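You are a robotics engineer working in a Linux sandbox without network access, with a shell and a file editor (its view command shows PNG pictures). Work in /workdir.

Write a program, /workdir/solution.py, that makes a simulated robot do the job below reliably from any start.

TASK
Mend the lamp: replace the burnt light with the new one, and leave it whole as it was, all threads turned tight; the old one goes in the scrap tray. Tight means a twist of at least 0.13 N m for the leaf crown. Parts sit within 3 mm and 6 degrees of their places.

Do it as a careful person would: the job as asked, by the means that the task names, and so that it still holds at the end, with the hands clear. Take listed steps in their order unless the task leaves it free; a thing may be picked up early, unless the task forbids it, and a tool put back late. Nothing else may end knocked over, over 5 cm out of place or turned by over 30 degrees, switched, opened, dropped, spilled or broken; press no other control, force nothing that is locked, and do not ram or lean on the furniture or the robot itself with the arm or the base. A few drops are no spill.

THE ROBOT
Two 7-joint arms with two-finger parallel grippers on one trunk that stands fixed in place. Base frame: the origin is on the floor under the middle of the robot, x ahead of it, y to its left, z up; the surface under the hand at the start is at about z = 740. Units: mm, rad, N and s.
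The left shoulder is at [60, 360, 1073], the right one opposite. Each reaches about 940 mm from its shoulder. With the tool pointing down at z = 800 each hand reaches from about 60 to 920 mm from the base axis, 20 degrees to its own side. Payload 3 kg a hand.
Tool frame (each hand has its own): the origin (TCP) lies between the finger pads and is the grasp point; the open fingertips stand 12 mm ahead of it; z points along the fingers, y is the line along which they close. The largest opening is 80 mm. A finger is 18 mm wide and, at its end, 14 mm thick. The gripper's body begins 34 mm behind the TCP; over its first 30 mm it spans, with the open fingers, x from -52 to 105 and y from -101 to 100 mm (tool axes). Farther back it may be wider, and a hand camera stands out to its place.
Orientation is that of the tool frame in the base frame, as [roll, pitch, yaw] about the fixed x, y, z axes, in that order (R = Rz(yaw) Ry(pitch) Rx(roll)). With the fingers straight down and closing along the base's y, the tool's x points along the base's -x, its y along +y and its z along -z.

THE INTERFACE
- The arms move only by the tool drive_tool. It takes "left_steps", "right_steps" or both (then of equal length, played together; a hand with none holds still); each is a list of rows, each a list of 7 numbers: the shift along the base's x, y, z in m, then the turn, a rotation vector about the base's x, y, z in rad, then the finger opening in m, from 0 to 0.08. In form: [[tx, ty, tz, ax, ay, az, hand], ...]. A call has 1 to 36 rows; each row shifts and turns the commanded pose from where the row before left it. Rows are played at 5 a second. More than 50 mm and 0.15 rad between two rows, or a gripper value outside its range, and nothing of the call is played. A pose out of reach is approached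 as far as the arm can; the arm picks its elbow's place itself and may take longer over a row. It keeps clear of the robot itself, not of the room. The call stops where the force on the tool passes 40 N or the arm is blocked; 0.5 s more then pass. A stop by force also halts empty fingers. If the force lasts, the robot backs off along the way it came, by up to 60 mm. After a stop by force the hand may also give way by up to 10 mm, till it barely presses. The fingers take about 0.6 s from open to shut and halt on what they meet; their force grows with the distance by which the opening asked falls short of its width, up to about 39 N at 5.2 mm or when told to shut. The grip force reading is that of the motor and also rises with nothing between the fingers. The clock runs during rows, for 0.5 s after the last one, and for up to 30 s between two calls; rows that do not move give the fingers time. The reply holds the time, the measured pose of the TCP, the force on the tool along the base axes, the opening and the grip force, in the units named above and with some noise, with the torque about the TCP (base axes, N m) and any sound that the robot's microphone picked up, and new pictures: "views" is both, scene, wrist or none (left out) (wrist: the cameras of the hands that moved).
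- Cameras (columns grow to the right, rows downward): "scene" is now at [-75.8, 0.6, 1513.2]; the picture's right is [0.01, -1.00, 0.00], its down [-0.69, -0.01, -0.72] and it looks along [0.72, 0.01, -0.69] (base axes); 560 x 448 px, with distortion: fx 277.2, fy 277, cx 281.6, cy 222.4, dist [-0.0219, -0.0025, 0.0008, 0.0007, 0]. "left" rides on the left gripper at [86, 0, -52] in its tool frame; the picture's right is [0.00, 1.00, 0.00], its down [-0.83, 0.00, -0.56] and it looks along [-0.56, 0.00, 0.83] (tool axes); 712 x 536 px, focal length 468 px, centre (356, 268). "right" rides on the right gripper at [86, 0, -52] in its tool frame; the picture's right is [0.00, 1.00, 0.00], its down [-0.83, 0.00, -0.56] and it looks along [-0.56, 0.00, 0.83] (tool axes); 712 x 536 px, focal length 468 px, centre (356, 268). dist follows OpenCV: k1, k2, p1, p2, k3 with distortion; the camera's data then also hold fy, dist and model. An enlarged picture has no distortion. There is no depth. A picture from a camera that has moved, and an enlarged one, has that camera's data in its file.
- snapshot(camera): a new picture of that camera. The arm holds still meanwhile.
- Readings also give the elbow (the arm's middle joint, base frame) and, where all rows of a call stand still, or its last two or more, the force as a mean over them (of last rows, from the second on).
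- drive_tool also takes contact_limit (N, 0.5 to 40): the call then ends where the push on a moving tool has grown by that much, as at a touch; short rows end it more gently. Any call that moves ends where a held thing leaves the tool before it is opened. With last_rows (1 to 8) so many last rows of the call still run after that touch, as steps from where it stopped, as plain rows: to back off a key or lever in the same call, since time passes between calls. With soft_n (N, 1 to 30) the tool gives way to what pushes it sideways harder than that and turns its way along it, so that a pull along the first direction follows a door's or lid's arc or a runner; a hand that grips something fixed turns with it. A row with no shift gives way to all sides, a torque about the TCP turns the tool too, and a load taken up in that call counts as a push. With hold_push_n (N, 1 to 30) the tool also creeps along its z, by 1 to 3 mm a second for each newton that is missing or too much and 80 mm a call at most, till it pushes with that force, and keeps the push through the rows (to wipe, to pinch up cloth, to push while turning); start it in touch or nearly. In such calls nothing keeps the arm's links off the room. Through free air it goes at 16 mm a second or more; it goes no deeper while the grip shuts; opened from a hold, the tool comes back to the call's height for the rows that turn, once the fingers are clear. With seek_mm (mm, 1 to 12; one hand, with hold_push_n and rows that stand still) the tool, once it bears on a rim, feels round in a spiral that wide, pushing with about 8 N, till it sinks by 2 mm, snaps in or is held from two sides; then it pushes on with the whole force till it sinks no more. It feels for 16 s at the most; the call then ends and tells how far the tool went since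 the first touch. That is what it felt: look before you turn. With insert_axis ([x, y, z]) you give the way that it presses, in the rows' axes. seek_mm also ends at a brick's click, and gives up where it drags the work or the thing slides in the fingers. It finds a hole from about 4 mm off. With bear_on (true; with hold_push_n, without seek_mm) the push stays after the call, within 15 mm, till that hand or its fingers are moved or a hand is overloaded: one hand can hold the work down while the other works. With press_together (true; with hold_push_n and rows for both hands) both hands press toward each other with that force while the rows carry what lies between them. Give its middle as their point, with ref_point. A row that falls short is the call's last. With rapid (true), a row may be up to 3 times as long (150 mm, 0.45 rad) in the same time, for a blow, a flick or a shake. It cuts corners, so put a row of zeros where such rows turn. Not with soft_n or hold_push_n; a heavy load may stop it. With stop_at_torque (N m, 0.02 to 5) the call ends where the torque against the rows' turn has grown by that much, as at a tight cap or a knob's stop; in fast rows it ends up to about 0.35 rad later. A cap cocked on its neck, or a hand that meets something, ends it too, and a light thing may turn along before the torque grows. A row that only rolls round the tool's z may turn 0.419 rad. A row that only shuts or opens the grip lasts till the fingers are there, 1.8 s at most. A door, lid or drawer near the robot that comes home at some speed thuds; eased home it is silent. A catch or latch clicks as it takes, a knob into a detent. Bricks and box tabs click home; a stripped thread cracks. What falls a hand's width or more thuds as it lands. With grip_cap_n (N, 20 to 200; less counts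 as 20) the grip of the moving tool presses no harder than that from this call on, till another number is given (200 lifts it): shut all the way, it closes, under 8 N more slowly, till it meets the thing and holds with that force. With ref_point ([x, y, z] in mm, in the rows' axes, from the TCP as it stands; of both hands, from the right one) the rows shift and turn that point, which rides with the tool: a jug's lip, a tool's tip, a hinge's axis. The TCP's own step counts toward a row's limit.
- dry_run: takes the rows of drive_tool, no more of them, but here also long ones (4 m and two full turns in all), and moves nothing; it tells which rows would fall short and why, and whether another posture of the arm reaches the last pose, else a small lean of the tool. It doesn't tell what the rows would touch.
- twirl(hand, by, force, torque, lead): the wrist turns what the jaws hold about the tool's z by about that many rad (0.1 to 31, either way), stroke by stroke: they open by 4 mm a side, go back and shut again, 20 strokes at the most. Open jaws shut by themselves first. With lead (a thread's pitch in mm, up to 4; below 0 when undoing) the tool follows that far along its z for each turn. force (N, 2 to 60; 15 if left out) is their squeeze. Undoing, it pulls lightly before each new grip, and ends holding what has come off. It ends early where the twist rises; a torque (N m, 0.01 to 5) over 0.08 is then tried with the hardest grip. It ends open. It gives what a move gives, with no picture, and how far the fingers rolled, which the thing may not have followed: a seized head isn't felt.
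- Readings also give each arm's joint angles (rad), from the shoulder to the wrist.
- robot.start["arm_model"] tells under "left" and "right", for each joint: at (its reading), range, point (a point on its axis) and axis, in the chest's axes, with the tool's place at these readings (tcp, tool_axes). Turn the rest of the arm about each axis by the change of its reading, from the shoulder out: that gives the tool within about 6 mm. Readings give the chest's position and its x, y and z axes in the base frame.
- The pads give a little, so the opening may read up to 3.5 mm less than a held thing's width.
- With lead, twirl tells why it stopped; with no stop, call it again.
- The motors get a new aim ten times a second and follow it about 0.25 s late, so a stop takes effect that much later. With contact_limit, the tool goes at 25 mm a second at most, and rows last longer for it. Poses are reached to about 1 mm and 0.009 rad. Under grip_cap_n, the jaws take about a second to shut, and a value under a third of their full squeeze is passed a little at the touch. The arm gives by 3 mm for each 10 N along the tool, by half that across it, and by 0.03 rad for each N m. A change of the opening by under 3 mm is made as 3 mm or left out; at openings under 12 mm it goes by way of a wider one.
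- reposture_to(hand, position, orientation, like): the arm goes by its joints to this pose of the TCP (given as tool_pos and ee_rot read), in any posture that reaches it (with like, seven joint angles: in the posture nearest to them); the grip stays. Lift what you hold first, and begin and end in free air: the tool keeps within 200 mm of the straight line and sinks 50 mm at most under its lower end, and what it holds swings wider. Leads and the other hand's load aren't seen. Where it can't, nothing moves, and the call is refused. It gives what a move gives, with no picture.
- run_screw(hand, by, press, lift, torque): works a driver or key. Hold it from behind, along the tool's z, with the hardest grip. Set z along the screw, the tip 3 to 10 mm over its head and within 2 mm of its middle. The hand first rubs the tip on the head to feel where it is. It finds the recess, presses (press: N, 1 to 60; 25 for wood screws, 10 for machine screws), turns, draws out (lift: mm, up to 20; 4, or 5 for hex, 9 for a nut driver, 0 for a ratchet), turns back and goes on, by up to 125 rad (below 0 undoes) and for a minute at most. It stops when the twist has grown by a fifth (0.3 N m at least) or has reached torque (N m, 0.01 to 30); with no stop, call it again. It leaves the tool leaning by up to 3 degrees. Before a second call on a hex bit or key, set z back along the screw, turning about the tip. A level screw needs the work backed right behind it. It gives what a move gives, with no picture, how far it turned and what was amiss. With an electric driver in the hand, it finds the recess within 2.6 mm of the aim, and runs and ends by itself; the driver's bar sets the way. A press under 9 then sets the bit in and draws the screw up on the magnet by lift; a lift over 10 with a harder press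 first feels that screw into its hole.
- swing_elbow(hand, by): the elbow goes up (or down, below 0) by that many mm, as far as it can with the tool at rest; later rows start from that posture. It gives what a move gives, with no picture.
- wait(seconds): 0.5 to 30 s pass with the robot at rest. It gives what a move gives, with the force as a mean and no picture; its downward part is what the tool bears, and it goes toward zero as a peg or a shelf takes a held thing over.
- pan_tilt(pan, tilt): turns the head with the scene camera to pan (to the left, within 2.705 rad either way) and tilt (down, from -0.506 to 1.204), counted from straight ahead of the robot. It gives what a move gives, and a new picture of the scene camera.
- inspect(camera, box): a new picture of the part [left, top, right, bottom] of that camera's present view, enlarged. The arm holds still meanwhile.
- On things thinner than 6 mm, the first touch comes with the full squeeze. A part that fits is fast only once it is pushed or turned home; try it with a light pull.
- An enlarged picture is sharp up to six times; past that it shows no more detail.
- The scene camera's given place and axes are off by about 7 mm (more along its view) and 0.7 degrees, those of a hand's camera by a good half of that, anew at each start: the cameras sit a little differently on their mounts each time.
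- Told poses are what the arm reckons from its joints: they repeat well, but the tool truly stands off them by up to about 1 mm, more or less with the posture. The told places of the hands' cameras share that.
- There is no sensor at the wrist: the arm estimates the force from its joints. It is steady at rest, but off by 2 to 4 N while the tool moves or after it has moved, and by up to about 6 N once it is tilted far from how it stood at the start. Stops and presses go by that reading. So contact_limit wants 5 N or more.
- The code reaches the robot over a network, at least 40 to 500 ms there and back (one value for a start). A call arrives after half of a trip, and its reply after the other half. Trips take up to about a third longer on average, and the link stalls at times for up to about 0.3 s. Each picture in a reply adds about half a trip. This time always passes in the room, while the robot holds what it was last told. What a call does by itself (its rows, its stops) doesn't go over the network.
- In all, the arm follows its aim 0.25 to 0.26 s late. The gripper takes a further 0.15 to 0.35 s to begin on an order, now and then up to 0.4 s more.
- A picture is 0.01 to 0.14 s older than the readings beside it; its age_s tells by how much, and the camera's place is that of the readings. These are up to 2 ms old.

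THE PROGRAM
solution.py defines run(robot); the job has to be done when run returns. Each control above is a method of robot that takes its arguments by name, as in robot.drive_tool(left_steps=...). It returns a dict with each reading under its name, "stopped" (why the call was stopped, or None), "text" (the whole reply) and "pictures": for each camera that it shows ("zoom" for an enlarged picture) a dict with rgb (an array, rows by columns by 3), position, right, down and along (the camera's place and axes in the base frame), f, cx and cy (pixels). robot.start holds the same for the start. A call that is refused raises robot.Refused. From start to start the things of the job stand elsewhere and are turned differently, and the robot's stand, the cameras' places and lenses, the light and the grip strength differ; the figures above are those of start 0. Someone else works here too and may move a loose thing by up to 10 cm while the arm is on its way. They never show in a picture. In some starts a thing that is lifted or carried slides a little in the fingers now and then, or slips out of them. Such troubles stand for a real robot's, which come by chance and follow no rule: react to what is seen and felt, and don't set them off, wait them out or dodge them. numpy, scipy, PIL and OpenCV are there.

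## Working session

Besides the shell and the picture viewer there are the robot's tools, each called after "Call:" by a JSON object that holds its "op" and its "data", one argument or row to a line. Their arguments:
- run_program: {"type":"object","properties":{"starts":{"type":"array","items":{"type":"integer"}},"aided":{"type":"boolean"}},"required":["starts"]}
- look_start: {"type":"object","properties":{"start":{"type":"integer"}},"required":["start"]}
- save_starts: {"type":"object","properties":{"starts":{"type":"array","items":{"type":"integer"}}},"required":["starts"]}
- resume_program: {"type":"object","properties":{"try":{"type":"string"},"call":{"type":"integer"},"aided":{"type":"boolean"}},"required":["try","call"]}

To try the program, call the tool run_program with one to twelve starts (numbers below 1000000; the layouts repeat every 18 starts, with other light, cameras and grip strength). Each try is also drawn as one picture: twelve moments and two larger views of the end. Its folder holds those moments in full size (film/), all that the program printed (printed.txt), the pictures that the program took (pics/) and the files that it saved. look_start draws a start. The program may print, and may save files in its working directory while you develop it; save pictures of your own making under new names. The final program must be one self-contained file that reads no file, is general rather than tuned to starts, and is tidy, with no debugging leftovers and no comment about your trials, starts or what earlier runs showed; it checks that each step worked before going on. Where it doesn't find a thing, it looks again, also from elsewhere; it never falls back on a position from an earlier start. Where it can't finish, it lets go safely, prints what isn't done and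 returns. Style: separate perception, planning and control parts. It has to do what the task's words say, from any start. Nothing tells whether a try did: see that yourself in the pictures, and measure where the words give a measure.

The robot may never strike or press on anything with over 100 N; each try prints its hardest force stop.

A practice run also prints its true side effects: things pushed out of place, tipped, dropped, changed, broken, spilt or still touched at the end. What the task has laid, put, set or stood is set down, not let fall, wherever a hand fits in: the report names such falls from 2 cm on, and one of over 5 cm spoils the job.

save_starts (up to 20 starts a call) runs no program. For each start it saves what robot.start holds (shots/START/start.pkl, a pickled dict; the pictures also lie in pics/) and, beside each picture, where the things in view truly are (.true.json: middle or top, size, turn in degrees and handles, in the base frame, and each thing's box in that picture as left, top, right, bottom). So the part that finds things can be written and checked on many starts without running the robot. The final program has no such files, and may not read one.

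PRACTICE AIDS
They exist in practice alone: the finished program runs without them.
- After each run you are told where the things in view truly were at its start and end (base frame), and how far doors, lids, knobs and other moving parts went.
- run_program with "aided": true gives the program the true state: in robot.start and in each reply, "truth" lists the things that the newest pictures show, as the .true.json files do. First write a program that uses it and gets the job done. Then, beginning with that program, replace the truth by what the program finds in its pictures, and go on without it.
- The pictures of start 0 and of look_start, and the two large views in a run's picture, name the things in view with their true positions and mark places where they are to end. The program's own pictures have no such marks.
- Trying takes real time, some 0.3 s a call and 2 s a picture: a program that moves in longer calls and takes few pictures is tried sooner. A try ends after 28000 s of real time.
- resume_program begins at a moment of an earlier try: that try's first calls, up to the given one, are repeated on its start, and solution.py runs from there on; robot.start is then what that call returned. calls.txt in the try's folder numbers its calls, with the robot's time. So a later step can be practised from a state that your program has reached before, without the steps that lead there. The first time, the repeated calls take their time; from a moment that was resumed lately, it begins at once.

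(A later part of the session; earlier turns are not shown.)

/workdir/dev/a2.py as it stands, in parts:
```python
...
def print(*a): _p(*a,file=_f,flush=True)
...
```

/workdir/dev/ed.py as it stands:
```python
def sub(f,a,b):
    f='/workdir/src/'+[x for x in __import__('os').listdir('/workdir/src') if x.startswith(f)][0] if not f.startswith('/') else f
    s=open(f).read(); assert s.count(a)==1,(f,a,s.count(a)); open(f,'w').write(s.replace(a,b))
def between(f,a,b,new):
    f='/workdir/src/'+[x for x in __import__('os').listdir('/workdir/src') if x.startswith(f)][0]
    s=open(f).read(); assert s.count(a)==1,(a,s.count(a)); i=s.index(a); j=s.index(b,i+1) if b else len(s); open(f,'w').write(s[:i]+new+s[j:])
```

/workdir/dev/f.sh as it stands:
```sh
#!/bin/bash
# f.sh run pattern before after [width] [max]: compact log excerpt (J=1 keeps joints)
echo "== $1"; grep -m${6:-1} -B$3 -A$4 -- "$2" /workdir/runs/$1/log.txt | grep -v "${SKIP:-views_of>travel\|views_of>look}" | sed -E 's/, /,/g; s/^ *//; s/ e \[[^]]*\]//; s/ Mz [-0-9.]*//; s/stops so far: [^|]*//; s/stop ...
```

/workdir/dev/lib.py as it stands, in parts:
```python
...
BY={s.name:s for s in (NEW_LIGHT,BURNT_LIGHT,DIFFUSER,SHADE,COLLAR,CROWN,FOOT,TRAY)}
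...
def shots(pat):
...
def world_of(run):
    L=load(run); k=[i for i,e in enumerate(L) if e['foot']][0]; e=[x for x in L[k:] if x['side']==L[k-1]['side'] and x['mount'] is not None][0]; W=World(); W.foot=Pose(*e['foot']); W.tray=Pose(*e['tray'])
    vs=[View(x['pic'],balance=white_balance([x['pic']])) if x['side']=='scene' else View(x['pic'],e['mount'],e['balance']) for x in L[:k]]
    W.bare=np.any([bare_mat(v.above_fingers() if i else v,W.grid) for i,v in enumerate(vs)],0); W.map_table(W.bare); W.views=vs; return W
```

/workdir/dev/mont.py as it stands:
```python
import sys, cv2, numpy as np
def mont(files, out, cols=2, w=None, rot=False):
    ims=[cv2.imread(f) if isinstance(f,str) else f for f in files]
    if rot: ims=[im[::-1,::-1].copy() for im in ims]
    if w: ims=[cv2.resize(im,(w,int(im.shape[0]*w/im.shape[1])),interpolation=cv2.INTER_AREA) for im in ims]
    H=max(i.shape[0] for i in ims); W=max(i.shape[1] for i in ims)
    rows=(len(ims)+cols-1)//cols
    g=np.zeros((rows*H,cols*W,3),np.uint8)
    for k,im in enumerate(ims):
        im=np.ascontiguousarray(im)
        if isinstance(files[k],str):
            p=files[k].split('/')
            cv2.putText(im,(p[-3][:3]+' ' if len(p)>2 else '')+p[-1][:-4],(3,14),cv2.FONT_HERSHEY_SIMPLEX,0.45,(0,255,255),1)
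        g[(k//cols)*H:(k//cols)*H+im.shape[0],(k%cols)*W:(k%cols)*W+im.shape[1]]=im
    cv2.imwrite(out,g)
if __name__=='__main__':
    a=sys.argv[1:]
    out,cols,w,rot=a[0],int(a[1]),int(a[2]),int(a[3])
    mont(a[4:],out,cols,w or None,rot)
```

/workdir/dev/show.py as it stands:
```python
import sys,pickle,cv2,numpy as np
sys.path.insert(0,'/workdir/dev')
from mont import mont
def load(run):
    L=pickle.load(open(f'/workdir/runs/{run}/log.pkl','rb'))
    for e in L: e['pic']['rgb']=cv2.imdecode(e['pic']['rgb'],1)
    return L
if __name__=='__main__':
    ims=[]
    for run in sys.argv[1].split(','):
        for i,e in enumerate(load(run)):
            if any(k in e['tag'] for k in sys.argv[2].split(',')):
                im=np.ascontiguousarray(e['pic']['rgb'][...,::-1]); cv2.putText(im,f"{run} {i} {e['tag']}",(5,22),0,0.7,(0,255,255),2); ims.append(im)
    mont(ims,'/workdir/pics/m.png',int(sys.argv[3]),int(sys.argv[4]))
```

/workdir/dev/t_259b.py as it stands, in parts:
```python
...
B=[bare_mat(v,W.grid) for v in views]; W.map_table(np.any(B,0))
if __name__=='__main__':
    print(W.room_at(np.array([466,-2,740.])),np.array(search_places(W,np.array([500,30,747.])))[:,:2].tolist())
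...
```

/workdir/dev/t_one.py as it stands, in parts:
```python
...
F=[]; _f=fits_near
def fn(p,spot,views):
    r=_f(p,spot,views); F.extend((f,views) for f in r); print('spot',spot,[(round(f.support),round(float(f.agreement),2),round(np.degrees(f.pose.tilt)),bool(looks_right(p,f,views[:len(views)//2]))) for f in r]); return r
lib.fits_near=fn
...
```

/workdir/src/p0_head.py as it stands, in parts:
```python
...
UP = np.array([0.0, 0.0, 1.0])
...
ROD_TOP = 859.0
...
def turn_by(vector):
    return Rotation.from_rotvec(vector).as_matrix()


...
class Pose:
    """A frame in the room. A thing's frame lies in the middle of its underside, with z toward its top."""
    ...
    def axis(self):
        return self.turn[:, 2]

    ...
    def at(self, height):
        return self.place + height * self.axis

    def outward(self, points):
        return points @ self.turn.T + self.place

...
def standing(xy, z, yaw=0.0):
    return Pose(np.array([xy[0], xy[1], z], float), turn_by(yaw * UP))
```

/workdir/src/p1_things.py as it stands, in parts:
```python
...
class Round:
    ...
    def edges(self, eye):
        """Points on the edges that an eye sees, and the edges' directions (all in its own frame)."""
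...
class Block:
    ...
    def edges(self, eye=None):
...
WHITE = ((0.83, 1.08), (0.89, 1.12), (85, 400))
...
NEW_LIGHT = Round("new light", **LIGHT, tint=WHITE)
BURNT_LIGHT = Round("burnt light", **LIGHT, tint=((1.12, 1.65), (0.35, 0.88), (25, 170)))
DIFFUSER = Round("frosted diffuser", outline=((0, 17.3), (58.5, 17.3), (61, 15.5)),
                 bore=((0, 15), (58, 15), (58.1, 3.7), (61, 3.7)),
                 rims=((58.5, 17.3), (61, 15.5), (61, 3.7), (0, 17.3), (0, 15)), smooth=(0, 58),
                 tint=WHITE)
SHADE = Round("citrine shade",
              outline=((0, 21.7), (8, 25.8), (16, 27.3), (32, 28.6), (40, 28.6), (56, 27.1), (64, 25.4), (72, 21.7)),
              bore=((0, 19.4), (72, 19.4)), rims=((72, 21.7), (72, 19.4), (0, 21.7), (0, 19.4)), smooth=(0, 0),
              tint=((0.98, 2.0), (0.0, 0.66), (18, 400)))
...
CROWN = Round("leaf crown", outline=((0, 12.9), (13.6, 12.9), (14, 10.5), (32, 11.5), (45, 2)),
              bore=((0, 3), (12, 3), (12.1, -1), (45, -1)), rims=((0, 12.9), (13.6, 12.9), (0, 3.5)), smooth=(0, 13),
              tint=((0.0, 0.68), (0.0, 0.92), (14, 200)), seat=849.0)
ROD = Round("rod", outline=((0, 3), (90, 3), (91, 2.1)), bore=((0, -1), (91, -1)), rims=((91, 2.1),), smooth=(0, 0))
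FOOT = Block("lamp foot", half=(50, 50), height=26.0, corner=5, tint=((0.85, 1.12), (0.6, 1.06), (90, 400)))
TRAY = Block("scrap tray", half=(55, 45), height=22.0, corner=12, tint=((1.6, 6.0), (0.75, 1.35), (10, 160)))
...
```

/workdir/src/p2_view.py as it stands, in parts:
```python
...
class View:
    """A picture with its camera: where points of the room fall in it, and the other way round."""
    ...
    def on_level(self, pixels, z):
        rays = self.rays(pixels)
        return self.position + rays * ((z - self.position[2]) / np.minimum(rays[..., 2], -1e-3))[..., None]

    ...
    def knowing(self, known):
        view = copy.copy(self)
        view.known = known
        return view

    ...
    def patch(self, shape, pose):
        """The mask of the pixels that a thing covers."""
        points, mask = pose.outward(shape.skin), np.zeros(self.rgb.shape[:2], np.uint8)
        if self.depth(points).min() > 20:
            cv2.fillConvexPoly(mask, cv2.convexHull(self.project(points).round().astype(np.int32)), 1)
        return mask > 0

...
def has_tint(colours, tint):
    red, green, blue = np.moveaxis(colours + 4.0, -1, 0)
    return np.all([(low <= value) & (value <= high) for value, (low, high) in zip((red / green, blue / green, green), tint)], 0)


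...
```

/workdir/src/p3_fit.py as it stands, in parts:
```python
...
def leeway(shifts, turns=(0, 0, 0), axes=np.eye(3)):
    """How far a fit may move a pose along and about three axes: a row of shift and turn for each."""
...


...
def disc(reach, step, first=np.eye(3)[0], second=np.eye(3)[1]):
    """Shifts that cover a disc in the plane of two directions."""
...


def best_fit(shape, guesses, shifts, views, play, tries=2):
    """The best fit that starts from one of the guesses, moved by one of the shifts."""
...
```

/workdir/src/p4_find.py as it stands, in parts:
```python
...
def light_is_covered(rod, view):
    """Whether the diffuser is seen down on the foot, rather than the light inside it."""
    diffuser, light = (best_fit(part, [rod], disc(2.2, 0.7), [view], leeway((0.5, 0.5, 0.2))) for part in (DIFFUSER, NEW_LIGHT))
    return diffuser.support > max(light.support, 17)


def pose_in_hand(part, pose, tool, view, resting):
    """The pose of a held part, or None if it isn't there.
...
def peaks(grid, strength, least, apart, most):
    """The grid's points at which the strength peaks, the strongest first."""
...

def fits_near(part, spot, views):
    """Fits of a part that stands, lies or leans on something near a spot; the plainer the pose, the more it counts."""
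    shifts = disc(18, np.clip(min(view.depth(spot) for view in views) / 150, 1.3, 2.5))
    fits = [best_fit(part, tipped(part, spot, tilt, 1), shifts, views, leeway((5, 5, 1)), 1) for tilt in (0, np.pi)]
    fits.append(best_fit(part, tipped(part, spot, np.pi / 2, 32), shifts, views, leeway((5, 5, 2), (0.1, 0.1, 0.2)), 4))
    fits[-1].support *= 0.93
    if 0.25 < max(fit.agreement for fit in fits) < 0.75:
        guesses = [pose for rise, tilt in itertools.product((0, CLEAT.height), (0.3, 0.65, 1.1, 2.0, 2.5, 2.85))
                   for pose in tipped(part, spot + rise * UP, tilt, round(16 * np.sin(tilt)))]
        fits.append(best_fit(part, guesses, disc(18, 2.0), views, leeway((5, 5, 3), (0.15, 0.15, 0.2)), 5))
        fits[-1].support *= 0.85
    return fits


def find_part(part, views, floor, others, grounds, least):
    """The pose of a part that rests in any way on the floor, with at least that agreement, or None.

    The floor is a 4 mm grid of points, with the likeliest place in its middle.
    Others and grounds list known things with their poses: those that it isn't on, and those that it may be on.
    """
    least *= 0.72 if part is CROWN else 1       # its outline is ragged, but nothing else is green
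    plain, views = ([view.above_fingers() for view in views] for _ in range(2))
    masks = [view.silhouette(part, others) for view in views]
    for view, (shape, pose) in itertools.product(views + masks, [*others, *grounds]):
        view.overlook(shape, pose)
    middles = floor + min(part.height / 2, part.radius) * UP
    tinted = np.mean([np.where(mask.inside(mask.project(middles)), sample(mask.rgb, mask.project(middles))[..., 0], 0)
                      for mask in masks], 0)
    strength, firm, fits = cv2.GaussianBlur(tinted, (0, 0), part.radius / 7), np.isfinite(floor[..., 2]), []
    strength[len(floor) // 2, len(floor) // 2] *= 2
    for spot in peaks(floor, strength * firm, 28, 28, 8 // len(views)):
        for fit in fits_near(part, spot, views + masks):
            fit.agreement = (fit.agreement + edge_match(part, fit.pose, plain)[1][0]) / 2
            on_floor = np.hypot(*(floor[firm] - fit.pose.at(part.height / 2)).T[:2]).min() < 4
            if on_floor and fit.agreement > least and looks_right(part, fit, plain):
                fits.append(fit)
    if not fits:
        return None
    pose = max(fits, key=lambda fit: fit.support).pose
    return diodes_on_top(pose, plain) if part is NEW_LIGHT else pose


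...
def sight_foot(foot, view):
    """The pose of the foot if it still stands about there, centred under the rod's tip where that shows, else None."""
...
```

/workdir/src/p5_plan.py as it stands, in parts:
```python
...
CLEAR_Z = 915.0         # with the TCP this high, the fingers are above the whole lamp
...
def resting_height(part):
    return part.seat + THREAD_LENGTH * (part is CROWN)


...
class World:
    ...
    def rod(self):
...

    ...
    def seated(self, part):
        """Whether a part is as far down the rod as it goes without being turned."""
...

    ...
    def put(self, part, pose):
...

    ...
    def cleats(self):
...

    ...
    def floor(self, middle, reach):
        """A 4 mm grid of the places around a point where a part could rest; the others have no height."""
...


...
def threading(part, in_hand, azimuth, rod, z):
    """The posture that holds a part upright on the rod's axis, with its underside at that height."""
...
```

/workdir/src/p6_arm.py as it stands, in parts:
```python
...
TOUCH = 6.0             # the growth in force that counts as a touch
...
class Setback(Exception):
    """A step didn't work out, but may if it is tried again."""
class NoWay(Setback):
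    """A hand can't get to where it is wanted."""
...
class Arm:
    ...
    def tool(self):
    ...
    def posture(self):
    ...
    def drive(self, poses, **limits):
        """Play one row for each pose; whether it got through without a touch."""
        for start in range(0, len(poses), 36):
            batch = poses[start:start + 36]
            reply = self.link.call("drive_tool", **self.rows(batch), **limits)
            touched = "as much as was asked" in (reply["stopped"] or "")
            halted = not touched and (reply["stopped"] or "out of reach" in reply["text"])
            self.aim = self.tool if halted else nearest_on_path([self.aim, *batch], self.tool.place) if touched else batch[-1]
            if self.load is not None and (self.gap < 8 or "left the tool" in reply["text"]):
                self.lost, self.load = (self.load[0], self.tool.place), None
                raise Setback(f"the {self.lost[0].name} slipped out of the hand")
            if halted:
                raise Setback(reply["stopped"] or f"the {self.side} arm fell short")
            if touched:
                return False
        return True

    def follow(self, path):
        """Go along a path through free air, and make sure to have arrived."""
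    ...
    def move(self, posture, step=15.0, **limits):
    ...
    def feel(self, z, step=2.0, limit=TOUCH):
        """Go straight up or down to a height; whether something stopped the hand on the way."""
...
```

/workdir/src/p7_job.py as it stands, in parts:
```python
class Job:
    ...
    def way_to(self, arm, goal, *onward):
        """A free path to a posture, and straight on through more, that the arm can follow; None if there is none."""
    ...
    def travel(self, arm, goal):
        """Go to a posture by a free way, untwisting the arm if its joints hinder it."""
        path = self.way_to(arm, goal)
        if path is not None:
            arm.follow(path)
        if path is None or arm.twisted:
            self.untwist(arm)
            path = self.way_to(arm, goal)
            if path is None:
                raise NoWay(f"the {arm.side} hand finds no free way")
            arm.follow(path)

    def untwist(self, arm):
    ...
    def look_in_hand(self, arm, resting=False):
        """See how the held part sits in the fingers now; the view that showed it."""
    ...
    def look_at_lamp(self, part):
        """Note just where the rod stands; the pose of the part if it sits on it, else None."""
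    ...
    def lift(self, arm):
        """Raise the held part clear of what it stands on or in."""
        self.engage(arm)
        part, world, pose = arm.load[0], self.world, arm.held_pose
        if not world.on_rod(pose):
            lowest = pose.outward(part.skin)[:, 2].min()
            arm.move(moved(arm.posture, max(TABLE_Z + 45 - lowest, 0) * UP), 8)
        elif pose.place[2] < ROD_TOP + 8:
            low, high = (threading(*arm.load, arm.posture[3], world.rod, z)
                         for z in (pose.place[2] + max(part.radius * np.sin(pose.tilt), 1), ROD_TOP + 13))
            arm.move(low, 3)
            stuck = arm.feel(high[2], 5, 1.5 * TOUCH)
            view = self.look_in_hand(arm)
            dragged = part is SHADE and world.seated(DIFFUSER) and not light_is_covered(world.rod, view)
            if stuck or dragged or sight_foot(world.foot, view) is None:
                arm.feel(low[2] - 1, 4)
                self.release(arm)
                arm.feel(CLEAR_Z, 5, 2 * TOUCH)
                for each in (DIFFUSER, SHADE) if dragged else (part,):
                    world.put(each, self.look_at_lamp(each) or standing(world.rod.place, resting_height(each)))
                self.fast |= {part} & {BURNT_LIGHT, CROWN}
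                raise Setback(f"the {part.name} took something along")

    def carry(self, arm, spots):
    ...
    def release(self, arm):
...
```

View /workdir/pics/m.png

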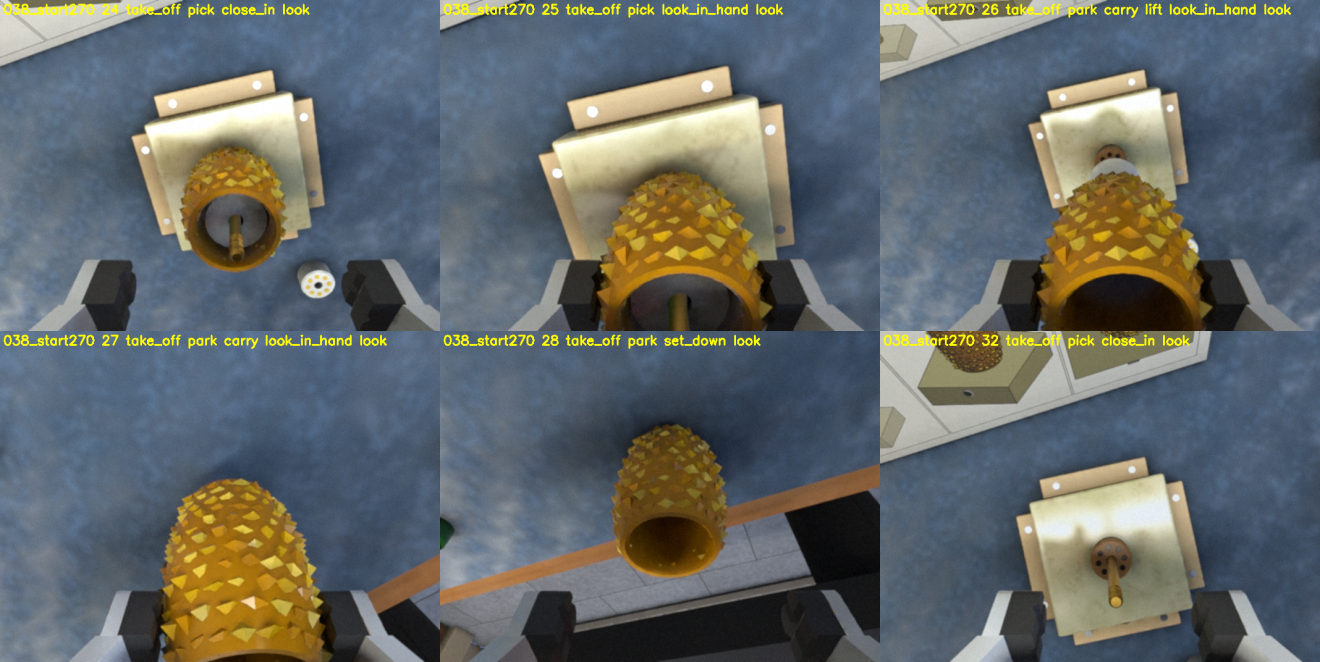

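```bash
cd /workdir; cat dev/t_cov.py; grep -l "shade took something" runs/*/printed.txt runs/*/log.txt | cut -d/ -f2 | sort -u | tr '\n' ' '; cat > dev/mk_cov.py <<'E'
from lib import *
C=[]
for f in sorted(glob.glob('runs/0*/log.pkl')):
    run=f.split('/')[1]
    try: L=pickle.load(open(f,'rb'))
    except Exception: continue
    for i,e in enumerate(L):
        if 'lift look_in_hand' in e['tag'] and e.get('load') and e['load'][0]=='citrine shade': C.append(dict(e,run=run,i=i,before=L[i-1]))
pickle.dump(C,open('dev/cov.pkl','wb')); print(len(C))
E
time python dev/mk_cov.py
```

```text
from lib import *
ims=[]
for pat in sys.argv[1:]:
  for e in shots(pat):
    if e['load'] and e['load'][0] is SHADE and 'lift look_in_hand' in e['tag']:
        v=e['view']; tp=e['tool']@e['load'][1]
        p=pose_in_hand(SHADE,tp,e['tool'],v,False)
        if p: v.known[SHADE]=p
        rod=standing(e['foot'].place,768)
        s=f"{e['run'][2:]} {e['i']}"; it=[]
        for S in (DIFFUSER,NEW_LIGHT):
            f=best_fit(S,[rod],disc(2.2,.7),[v],leeway((.5,.5,.2))); s+=f" | {f.agreement:.2f} {f.support:.0f}"; it.append((S,f.pose))
        print(s,truth(e,DIFFUSER.name) and truth(e,DIFFUSER.name)['foot_top_z'],e['tool'].place)
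        ims.append(crop(v,it[:1],s,half=110))
mont(ims,'pics/m.png',5)
010_start0 010_start3 010_start5 012_start3 036_start257 200
real	0m18.128s
user	0m2.239s
sys	0m4.932s
```

```bash
cd /workdir; cat > dev/t_cov2.py <<'E'
from lib import *
from multiprocessing import Pool
C=pickle.load(open('dev/cov.pkl','rb'))
def setup(e):
    v=View(dict(e['pic'],rgb=cv2.imdecode(e['pic']['rgb'],1)),e['mount'],e['balance']); tool=Pose(e['p'],e['R']); pose=tool@Pose(*e['load'][1])
    v.known={BY[k]:Pose(*p) for k,p in e['parts'].items()}|{SHADE:pose}; return v,standing(e['foot'][0],768),pose
def one(k):
    e=C[k]; v,rod,pose=setup(e)
    if DIFFUSER not in v.known or np.linalg.norm(v.known[DIFFUSER].place-rod.place)>8: return None
    d,l=(best_fit(S,[rod],disc(2.2,.7),[v],leeway((.5,.5,.2))) for S in (DIFFUSER,NEW_LIGHT))
    v2=v.knowing({SHADE:pose}); l2=best_fit(BURNT_LIGHT,[rod],disc(2.2,.7),[v2],leeway((.5,.5,.2)))
    free=cv2.dilate(v.patch(SHADE,pose).astype(np.uint8),np.ones((15,15)))==0
    lp=v.patch(BURNT_LIGHT,rod)&free; dp=v.patch(DIFFUSER,rod)&free
    return (e['run'],e['i'],round(d.support),round(d.agreement,2),round(l.support),round(l2.support),round(l2.agreement,2),int(lp.sum()),
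       round(float(has_tint(v.rgb[lp]*v.balance,BURNT_LIGHT.tint).mean()),2),round(float(has_tint(v.rgb[lp]*v.balance,WHITE).mean()),2),round(pose.place[2]))
if __name__=='__main__':
    R=[r for r in Pool(2).map(one,range(len(C))) if r]
    print(len(R)); print('run i | dsup dag lsup l2sup l2ag npx brown white z')
    for key in (2,-8,9):
        for r in sorted(R,key=lambda r:r[abs(key)]*np.sign(key))[:11]: print(*r)
        print()
    print(np.percentile([r[2:] for r in R],[5,50,95],axis=0))
E
time python dev/t_cov2.py
```

```text
200
run i | dsup dag lsup l2sup l2ag npx brown white z
012_start3 29 -1 0.19 0 44 0.68 1966 0.81 0.0 872
010_start0 21 0 0.2 0 -3 0.16 1319 0.0 1.0 872
012_start3 20 1 0.21 0 42 0.69 1953 0.83 0.0 872
012_start3 23 1 0.21 0 43 0.69 2171 0.81 0.0 872
012_start3 26 7 0.28 0 14 0.36 1851 0.32 0.51 872
012_start3 32 12 0.33 0 9 0.29 2747 0.37 0.46 871
034_start224 20 17 0.41 0 13 0.36 1629 0.52 0.22 872
038_start270 26 18 0.41 0 10 0.31 1805 0.49 0.34 872
011_start0 21 21 0.47 0 4 0.24 1559 0.0 0.94 872
031_start179 20 21 0.47 0 5 0.26 1381 0.0 0.83 872
031_start182 37 21 0.48 0 8 0.31 1447 0.0 0.93 872

012_start3 20 1 0.21 0 42 0.69 1953 0.83 0.0 872
012_start3 23 1 0.21 0 43 0.69 2171 0.81 0.0 872
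012_start3 29 -1 0.19 0 44 0.68 1966 0.81 0.0 872
034_start224 20 17 0.41 0 13 0.36 1629 0.52 0.22 872
038_start270 26 18 0.41 0 10 0.31 1805 0.49 0.34 872
012_start3 32 12 0.33 0 9 0.29 2747 0.37 0.46 871
012_start3 26 7 0.28 0 14 0.36 1851 0.32 0.51 872
010_start0 21 0 0.2 0 -3 0.16 1319 0.0 1.0 872
010_start0 24 33 0.58 0 -5 0.15 2043 0.0 0.9 872
010_start1 21 35 0.62 0 3 0.24 1771 0.0 0.84 871
011_start0 21 21 0.47 0 4 0.24 1559 0.0 0.94 872

012_start3 20 1 0.21 0 42 0.69 1953 0.83 0.0 872
012_start3 23 1 0.21 0 43 0.69 2171 0.81 0.0 872
012_start3 29 -1 0.19 0 44 0.68 1966 0.81 0.0 872
034_start224 20 17 0.41 0 13 0.36 1629 0.52 0.22 872
038_start270 26 18 0.41 0 10 0.31 1805 0.49 0.34 872
012_start3 32 12 0.33 0 9 0.29 2747 0.37 0.46 871
012_start3 26 7 0.28 0 14 0.36 1851 0.32 0.51 872
024_start43 31 31 0.57 0 4 0.24 1747 0.0 0.72 871
034_start223 24 25 0.51 0 5 0.26 1493 0.0 0.73 872
012_start1 20 32 0.59 0 5 0.25 1714 0.0 0.8 872
021_start1 20 33 0.59 0 5 0.26 1729 0.0 0.81 872

[[  21.      0.48    0.     -1.05    0.18 1318.35    0.      0.81  871.  ]
 [  30.      0.56    0.      4.      0.25 1663.      0.      0.95  872.  ]
 [  35.      0.62    0.     10.05    0.32 2043.      0.      0.99  872.  ]]
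real	0m27.463s
user	0m45.889s
sys	0m3.021s
```

```bash
cd /workdir; dev/f.sh 034_start224 "diffuser isn't where" 32 14 150; cat > dev/t_cov3.py <<'E'
from t_cov2 import *
def two(k):
    e=C[k]; v,rod,pose=setup(e)
    if e['run']<'021': return None
    p=pose_in_hand(SHADE,pose,Pose(e['p'],e['R']),v,False)
    if p is None: return None
    v.known[SHADE]=p; f=sight_foot(Pose(*e['foot']),v)
    if f is None: return None
    true=np.round((rod.place[:2]-[35,10])/50)*50+[35,10]; az=np.arctan2(e['R'][0,1],-e['R'][1,1]); T=turn_by(az*UP)[:2,:2]
    return e['run'],np.r_[(p.place-f.place)[:2]@T,(rod.place[:2]-true)@T,(p.place[:2]-true)@T,np.degrees(p.axis[:2]@T),e['gap']]
if __name__=='__main__':
    R=[r for r in Pool(2).map(two,range(len(C))) if r]; A=np.array([r[1] for r in R])
    print('shade-foot | rod-true | shade-true | tilt | gap'); print(np.percentile(A,[2,10,50,90,98],axis=0))
    for r in R:
        if r[0] in('034_start224','038_start270'): print(*r)
E
time python dev/t_cov3.py
```

```text
== 034_start224
#115 PIC 17 take_off>park>set_down>look
SEE find_again brass collar [514.2,42.8,739.7] tilt 0.2 ag [0.78] 0.1s
#116 163 l close_in>set_opening [514.2,43.1,809.2] -0.61 0.201 F [0.7,0.0,0.9] g 75.2 
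#118 165 l close_in>travel [633.9,159.8,883.8] -0.34 0.307 F [1.6,-1.0,1.3] g 75.2 
#119 PIC 18 take_off>pick>close_in>look
SEE find_again citrine shade [633.9,160.6,768.0] tilt 0.0 ag [0.75] 0.2s
#120 166 l pick>close_in [633.8,159.8,883.9] -0.34 0.307 F [1.6,-0.9,1.3] g 75.2 
#121 169 l close_in>feel [633.5,159.6,827.6] -0.34 0.305 F [1.4,0.6,0.9] g 75.2 
#122 170 l close_in>centre [633.1,159.8,827.9] -0.34 0.307 F [0.2,0.1,0.9] g 75.2 
#123 172 l grasp>set_opening [633.1,159.8,827.8] -0.34 0.307 F [-0.2,-0.2,0.6] g 54.7 
#124 PIC 19 take_off>pick>look_in_hand>look
SEE pose_in_hand citrine shade [633.7,159.0,767.8] tilt 0.3 ag [0.69] 1.3s
#125 174 l carry>lift [633.8,159.5,828.3] -0.34 0.314 F [2.0,-0.7,1.9] g 54.7 
#126 179 l lift>feel [633.9,159.7,931.9] -0.34 0.314 F [0.5,-0.2,-1.5] g 54.7 
#127 PIC 20 take_off>park>carry>lift>look_in_hand>look
SEE pose_in_hand citrine shade [634.5,159.2,873.0] tilt 0.5 ag [0.62] 1.0s
SEE sight_foot lamp foot [633.6,161.0,740.0] tilt 0.0 ag [] 0.1s
#129 183 l carry>travel [705.9,307.1,838.9] -0.08 0.326 F [0.6,-1.5,-0.9] g 53.6 
#130 PIC 21 take_off>park>carry>look_in_hand>look
SEE pose_in_hand citrine shade [707.1,307.0,779.4] tilt 0.5 ag [0.41] 0.8s
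#132 185 l set_down>travel [704.7,307.1,813.7] -0.08 0.326 F [0.9,-0.6,-0.3] g 53.6 
#133 187 l set_down>feel [705.9,307.0,804.2] -0.08 0.326 F [1.1,-1.2,1.1] g 53.6 row 8: TOUCHQ [-0.171,0.654,0.202,2.019,-0.522,0.175,-2.749] [315.0,3
#134 189 l set_down>feel [705.5,307.0,804.2] -0.08 0.326 F [1.5,0.9,0.1] g 53.6 row 4: TOUCHQ [-0.173,0.653,0.204,2.021,-0.524,0.173,-2.749] [315.1,38
#135 189 l release>ease [705.6,307.0,804.2] -0.08 0.326 F [1.7,0.9,-0.1] g 53.6 
#136 191 l release>set_opening [705.6,307.0,804.2] -0.08 0.326 F [2.0,0.7,-0.3] g 75.6 
#137 193 l park>set_down [704.9,306.8,853.7] -0.08 0.326 F [1.0,0.3,1.4] g 75.6 
#138 PIC 22 take_off>park>set_down>look
SEE find_again citrine shade [707.5,303.1,740.0] tilt 0.2 ag [0.72] 0.2s
#139 194 l close_in>set_opening [705.0,306.7,853.8] -0.08 0.326 F [0.9,0.4,1.4] g 52.6 
#141 197 l close_in>travel [631.9,159.5,884.3] -0.33 0.604 F [0.7,-1.1,0.3] g 52.6 
#142 PIC 23 take_off>pick>close_in>look
SEE find_again frosted diffuser None ag [0.24] 0.1s
PRINT setback: the frosted diffuser isn't where it was
#143 198 l recover>set_opening [631.9,159.7,884.2] -0.33 0.604 F [0.7,-1.1,0.3] g 79.6 
#144 200 l recover>feel [632.6,159.7,914.8] -0.33 0.604 F [1.4,-2.4,2.0] g 79.6 
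SEE sight_foot lamp foot [633.5,160.7,740.0] tilt 0.0 ag [] 0.1s
SEE find_on_rod frosted diffuser [626.1,153.0,801.5] tilt 23.0 ag [0.75] 5.8s
#148 209 l close_in>set_opening [579.4,231.4,905.4] -0.24 0.623 F [0.8,-1.4,1.5] g 52.6 
#150 212 l close_in>travel [640.2,167.5,906.2] 0.83 0.202 F [1.0,1.6,0.8] g 52.6 
#151 PIC 25 take_off>pick>close_in>look
SEE find_again frosted diffuser [626.2,153.5,801.3] tilt 23.0 ag [0.82] 0.2s
#152 213 l pick>close_in [640.1,168.0,906.3] 0.83 0.203 F [1.0,2.0,0.6] g 52.6 
#153 216 l close_in>feel [640.4,168.1,856.7] 0.83 0.203 F [1.0,-0.2,1.1] g 52.6 
#154 217 l close_in>centre [640.4,169.3,856.9] 0.83 0.203 F [0.0,0.3,1.2] g 52.6 
#155 218 l grasp>set_opening [640.4,169.2,857.0] 0.83 0.202 F [0.0,0.2,1.2] g 33.5 
shade-foot | rod-true | shade-true | tilt | gap
[[-1.52 -1.63 -0.89 -1.84 -1.42 -2.16 -0.28 -0.41 54.  ]
 [-1.09 -1.1  -0.39 -1.11 -0.98 -1.46  0.11  0.06 54.  ]
 [-0.15 -0.45  0.27 -0.25 -0.17 -0.5   0.57  0.31 54.  ]
 [ 0.65  0.29  1.03  0.44  0.74  0.49  0.97  0.48 55.  ]
 [ 1.26  0.74  1.34  0.91  1.48  1.24  1.18  0.67 55.  ]]
034_start224 [ 1.43 -1.36 -0.61 -0.44 -0.25 -0.93  0.33  0.33 55.  ]
038_start270 [ 0.98  1.45  1.06 -0.96  1.45  0.13  0.93 -0.48 54.  ]
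real	2m14.927s
user	3m42.934s
sys	0m3.800s
```

```bash
cd /workdir; cat > dev/t_cov4.py <<'E'
import re,glob,numpy as np
np.set_printoptions(precision=2,suppress=True,linewidth=200)
num=lambda l:np.array(eval(re.search(r'\[[^]]*\]',l).group(0)))
R=[];N=[]
for f in sorted(glob.glob('runs/0[23]*/log.txt')):
    L=open(f).read().split('\n'); 
    ks=[k for k,l in enumerate(L) if 'SEE pose_in_hand citrine shade [' in l]
    if len(ks)<2 or 'sight_foot lamp foot [' not in L[ks[1]+1] or ks[1]-ks[0]!=4: continue
    a,b=ks[:2]; prev=[l for l in L[:a] if 'sight_foot lamp foot [' in l]; hov=[l for l in L[:a] if 'find_again citrine shade [' in l]
    if not prev: continue
    az=float(L[a-2].split('] ')[1].split()[0]); T=np.array([[np.cos(az),-np.sin(az)],[np.sin(az),np.cos(az)]])
    g,low,top,rest,held,foot=[num(L[k])[:2] for k in(a-2,a+1,a+2,a,b,b+1)]
    R.append(np.r_[(held-foot)@T,(held-foot-(top-g))@T,(held-foot+num(prev[-1])[:2]-(rest+top-g))@T,(held-foot+num(hov[-1])[:2]-(rest+top-g))@T,(top-low)@T]); N.append(f.split('/')[1])
R=np.array(R); print(len(R),'as is | no move | to last sighting | to hover pose | top-low'); print(R.mean(0)); print(R.std(0))
print([np.percentile(np.hypot(R[:,k],R[:,k+1]),[50,90,98]) for k in(0,2,4,6)])
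for n,r in zip(N,R):
    if n in('034_start224','038_start270') or np.hypot(*r[:2])>1.7: print(n,r)
E
python dev/t_cov4.py
```

```text
171 as is | no move | to last sighting | to hover pose | top-low
[-0.27 -0.48 -0.27 -0.63 -0.95 -0.57 -0.42 -0.51  0.1   0.11]
[0.68 0.61 0.63 0.59 0.81 0.45 0.62 0.46 0.32 0.45]
[array([0.86, 1.64, 2.18]), array([0.98, 1.66, 2.09]), array([1.04, 2.28, 3.27]), array([0.78, 1.6 , 2.08])]
021_start2 [-1.8  -1.15 -0.76 -1.06 -1.6  -0.85 -1.32 -0.74 -0.04  0.09]
021_start5 [-1.83 -0.24 -1.11 -1.04 -3.59 -1.53 -1.5  -0.55 -0.02  0.63]
021_start8 [-0.44 -1.75 -1.07 -1.76 -1.56 -0.98 -1.09 -0.81 -0.24 -0.51]
022_start101 [-0.78 -1.6  -1.18 -1.01 -1.18 -1.01 -1.09 -1.42  0.57 -0.5 ]
023_start14 [-2.28 -0.5  -1.93 -0.04 -2.13 -0.87 -2.2  -0.69 -0.11 -0.26]
023_start16 [ 0.09 -1.84 -0.01 -0.73 -0.94 -0.36 -0.52 -0.35 -0.26 -0.18]
024_start44 [-0.77 -2.06 -1.75 -1.98 -1.64 -0.77 -1.48 -0.61  0.07 -0.51]
025_start143 [-1.3  -2.13 -0.95 -1.13 -1.71 -1.11 -1.34 -0.96  0.56 -0.85]
032_start200 [-0.04 -2.06 -0.06 -1.21 -0.67 -0.48 -0.15 -0.71 -0.09 -0.04]
033_start215 [-1.73 -2.41 -1.93 -1.09 -2.02 -0.59 -2.04 -0.28  0.09 -0.5 ]
034_start224 [ 1.45 -1.4   0.66 -1.57 -0.19 -0.07  0.32  0.01  0.03  0.22]
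038_start270 [ 0.92  1.42 -0.41  0.01 -2.27 -0.38 -0.38  0.84  0.61  0.03]
038_start275 [-0.28 -1.81  0.25 -1.51 -0.72 -1.77 -0.76 -1.67  0.5   0.08]
```

```bash
cd /workdir/dev; python - <<'E'
from ed import *
sub('p4','''    """Whether the diffuser is seen down on the foot, rather than the light inside it."""
    diffuser, light = (best_fit(part, [rod], disc(2.2, 0.7), [view], leeway((0.5, 0.5, 0.2))) for part in (DIFFUSER, NEW_LIGHT))
    return diffuser.support > max(light.support, 17)
''','''    """Whether, past the lifted shade, the diffuser is seen down on the foot with none of the burnt light showing."""
    diffuser = best_fit(DIFFUSER, [rod], disc(2.2, 0.7), [view], leeway((0.5, 0.5, 0.2)))
    shade = cv2.dilate(view.patch(SHADE, view.known[SHADE]).astype(np.uint8), np.ones((15, 15))) > 0
    burnt = has_tint(view.rgb[view.patch(BURNT_LIGHT, rod) & ~shade] * view.balance, BURNT_LIGHT.tint)
    return diffuser.support > 17 and burnt.sum() <= 0.15 * burnt.size
''')
sub('p4','''def fits_near(part, spot, views):
    """Fits of a part that stands, lies or leans on something near a spot; the plainer the pose, the more it counts."""
''','''def fits_near(part, spot, views, props):
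    """Fits of a part that stands, lies or leans on one of the props near a spot; the plainer the pose, the more it counts."""
''')
sub('p4','''    if 0.25 < max(fit.agreement for fit in fits) < 0.75:
''','''    may_lean = np.hypot(*(props - spot).T[:2]).min() < np.hypot(part.radius, part.height / 2) + 20
    if may_lean and 0.25 < max(fit.agreement for fit in fits) < 0.75:
''')
sub('p4','''    for spot in peaks(floor, strength * firm, 28, 28, 8 // len(views)):
        for fit in fits_near(part, spot, views + masks):
''','''    props = np.concatenate([pose.outward(shape.edges(1000 * UP)[0]) for shape, pose in [*others, *grounds]])
    for spot in peaks(floor, strength * firm, 28, 28, 8 // len(views)):
        for fit in fits_near(part, spot, views + masks, props):
''')
sub('p6','''                raise Setback(reply["stopped"] or f"the {self.side} arm fell short")
''','''                raise Setback(reply["stopped"]) if reply["stopped"] else NoWay(f"the {self.side} arm fell short")
''')
sub('p7','''        path = self.way_to(arm, goal)
        if path is not None:
            arm.follow(path)
        if path is None or arm.twisted:
            self.untwist(arm)
            path = self.way_to(arm, goal)
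            if path is None:
                raise NoWay(f"the {arm.side} hand finds no free way")
            arm.follow(path)
''','''        def go():
            path = self.way_to(arm, goal)
            if path is None:
                raise NoWay(f"the {arm.side} hand finds no free way")
            arm.follow(path)

        with suppress(NoWay):
            go()
            if not arm.twisted:
                return
        self.untwist(arm)
        go()
''')
sub('p7','''            low, high = (threading(*arm.load, arm.posture[3], world.rod, z)
                         for z in (pose.place[2] + max(part.radius * np.sin(pose.tilt), 1), ROD_TOP + 13))
            arm.move(low, 3)
            stuck = arm.feel(high[2], 5, 1.5 * TOUCH)
            view = self.look_in_hand(arm)
            dragged = part is SHADE and world.seated(DIFFUSER) and not light_is_covered(world.rod, view)
            if stuck or dragged or sight_foot(world.foot, view) is None:
                arm.feel(low[2] - 1, 4)
                self.release(arm)
                arm.feel(CLEAR_Z, 5, 2 * TOUCH)
                for each in (DIFFUSER, SHADE) if dragged else (part,):
                    world.put(each, self.look_at_lamp(each) or standing(world.rod.place, resting_height(each)))
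                self.fast |= {part} & {BURNT_LIGHT, CROWN}
                raise Setback(f"the {part.name} took something along")
''','''            self.unthread(arm)

    def unthread(self, arm):
        """Draw the held part off the rod. If something comes along, put both back, and try once more, better centred."""
        part, world = arm.load[0], self.world
        for _ in range(2):
            pose = arm.held_pose
            low, high = (threading(*arm.load, arm.posture[3], world.rod, z)
                         for z in (pose.place[2] + max(part.radius * np.sin(pose.tilt), 1), ROD_TOP + 13))
            arm.move(low, 3)
            stuck = arm.feel(high[2], 5, 1.5 * TOUCH)
            view = self.look_in_hand(arm)
            foot = None if stuck else sight_foot(world.foot, view)
            dragged = part is SHADE and world.seated(DIFFUSER) and not light_is_covered(world.rod, view)
            if foot is not None and not dragged:
                return
            arm.feel(low[2] - 1, 4)
            if foot is None:
                break
            world.foot = foot
        self.release(arm)
        arm.feel(CLEAR_Z, 5, 2 * TOUCH)
        for each in (DIFFUSER, SHADE) if dragged else (part,):
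            world.put(each, self.look_at_lamp(each) or standing(world.rod.place, resting_height(each)))
        self.fast |= {part} & {BURNT_LIGHT, CROWN}
        raise Setback(f"the {part.name} took something along")
''')
E
cd ..; sed -i 's/def fn(p,spot,views):/def fn(p,spot,views,props):/; s/r=_f(p,spot,views)/r=_f(p,spot,views,props)/' dev/t_one.py
cat > dev/t_cov5.py <<'E'
from t_cov2 import *
print([(e['run'],e['i']) for e in C if not light_is_covered(*setup(e)[1::-1])])
for run in ('265','267','269','274'):
    E=[e for e in shots('038_start'+run) if 'seek' in e['tag'] and CROWN not in e['parts']][:3]; e=E[-1]; W=world_of('038_start'+run); W.parts=e['parts']
    f=partial(find_part,CROWN,others=[*W.parts.items(),*W.cleats(),(ROD,W.rod)],grounds=[(FOOT,W.foot),(TRAY,W.tray)])
    v=E[0]['view']; p=f([v],W.floor(v.on_level(v.centre,740),260),least=.37); p=f([x['view'] for x in E[1:]],W.floor(p.at(22),45),least=.45); print(run,p.place,np.degrees(p.tilt))
E
python dev/t_cov5.py
```

```text
[('010_start0', 21), ('012_start3', 20), ('012_start3', 23), ('012_start3', 26), ('012_start3', 29), ('012_start3', 32), ('034_start224', 20), ('038_start270', 26)]
265 [ 451.07 -135.86  740.01] 0.0
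267 [ 496.21 -139.89  740.92] 0.0
269 [511.43 155.85 739.87] 0.0
274 [486.02  72.77 740.21] 0.0
```

```bash
cd /workdir && ls && ls src dev backup && cat dev/build.sh && wc -l src/*.py
```

```text
__pycache__
backup
dev
pics
runs
shots
solution.py
src
start0
backup:
pics259
src_025
src_025b
src_028
src_034
src_036

dev:
a1.py
a2.py
build.sh
cov.pkl
drops.py
e1.py
e2.py
e3.py
e4.py
e5.py
e6.py
e7.py
e8.py
ed.py
f.sh
faketray.py
fk.py
flip.pkl
forces.py
forget.py
hand_base.pkl
hand_dist.pkl
hand_slide.pkl
joints.py
lg.sh
lib.py
lying.py
mk_cov.py
mk_hand.py
mk_seek.py
mont.py
mounts.pkl
pick.py
r_hand.py
r_seek2.py
right.py
rod.pkl
seek_a.pkl
show.py
slide.py
slides.py
stats.py
t_259.py
t_259b.py
t_259c.py
t_blind.py
t_cal.py
t_cal2.py
t_cal3.py
t_col.py
t_collar.py
t_cov.py
t_cov2.py
t_cov3.py
t_cov4.py
t_cov5.py
t_cr.py
t_dim.py
t_feel.py
t_find.py
t_flip.py
t_foot.py
t_h3.py
t_hand.py
t_hand2.py
t_lamp.py
t_map.py
t_map2.py
t_margin.py
t_miss.py
t_one.py
t_pair.py
t_plan.py
t_prof.py
t_pull.py
t_rod.py
t_rod2.py
t_roll.py
t_seek.py
t_seek2.py
t_sh.py
t_sh2.py
t_sh3.py
t_sh4.py
t_sh5.py
t_slips.py
t_thr.py
t_two.py
t_untw.py
t_way.py
t_wrist.py
t_x.py
track.py
v5.py
worlds.pkl
wrap.py
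x1.py
x2.py
x3.py
x4.py
xlib.py

src:
p0_head.py
p1_things.py
p2_view.py
p3_fit.py
p4_find.py
p5_plan.py
p6_arm.py
p7_job.py
#!/bin/bash
# build.sh [extra files...]: no args = clean final file; "dev" adds the logging wrapper
cd /workdir; cat src/p*.py > solution.py
if [ "$1" = dev ]; then shift; cat dev/wrap.py "$@" >> solution.py; fi
python -m py_compile solution.py && wc -l solution.py; python -m pyflakes solution.py 2>/dev/null
    84 src/p0_head.py
   125 src/p1_things.py
   209 src/p2_view.py
   109 src/p3_fit.py
   195 src/p4_find.py
   512 src/p5_plan.py
   215 src/p6_arm.py
   549 src/p7_job.py
  1998 total
```

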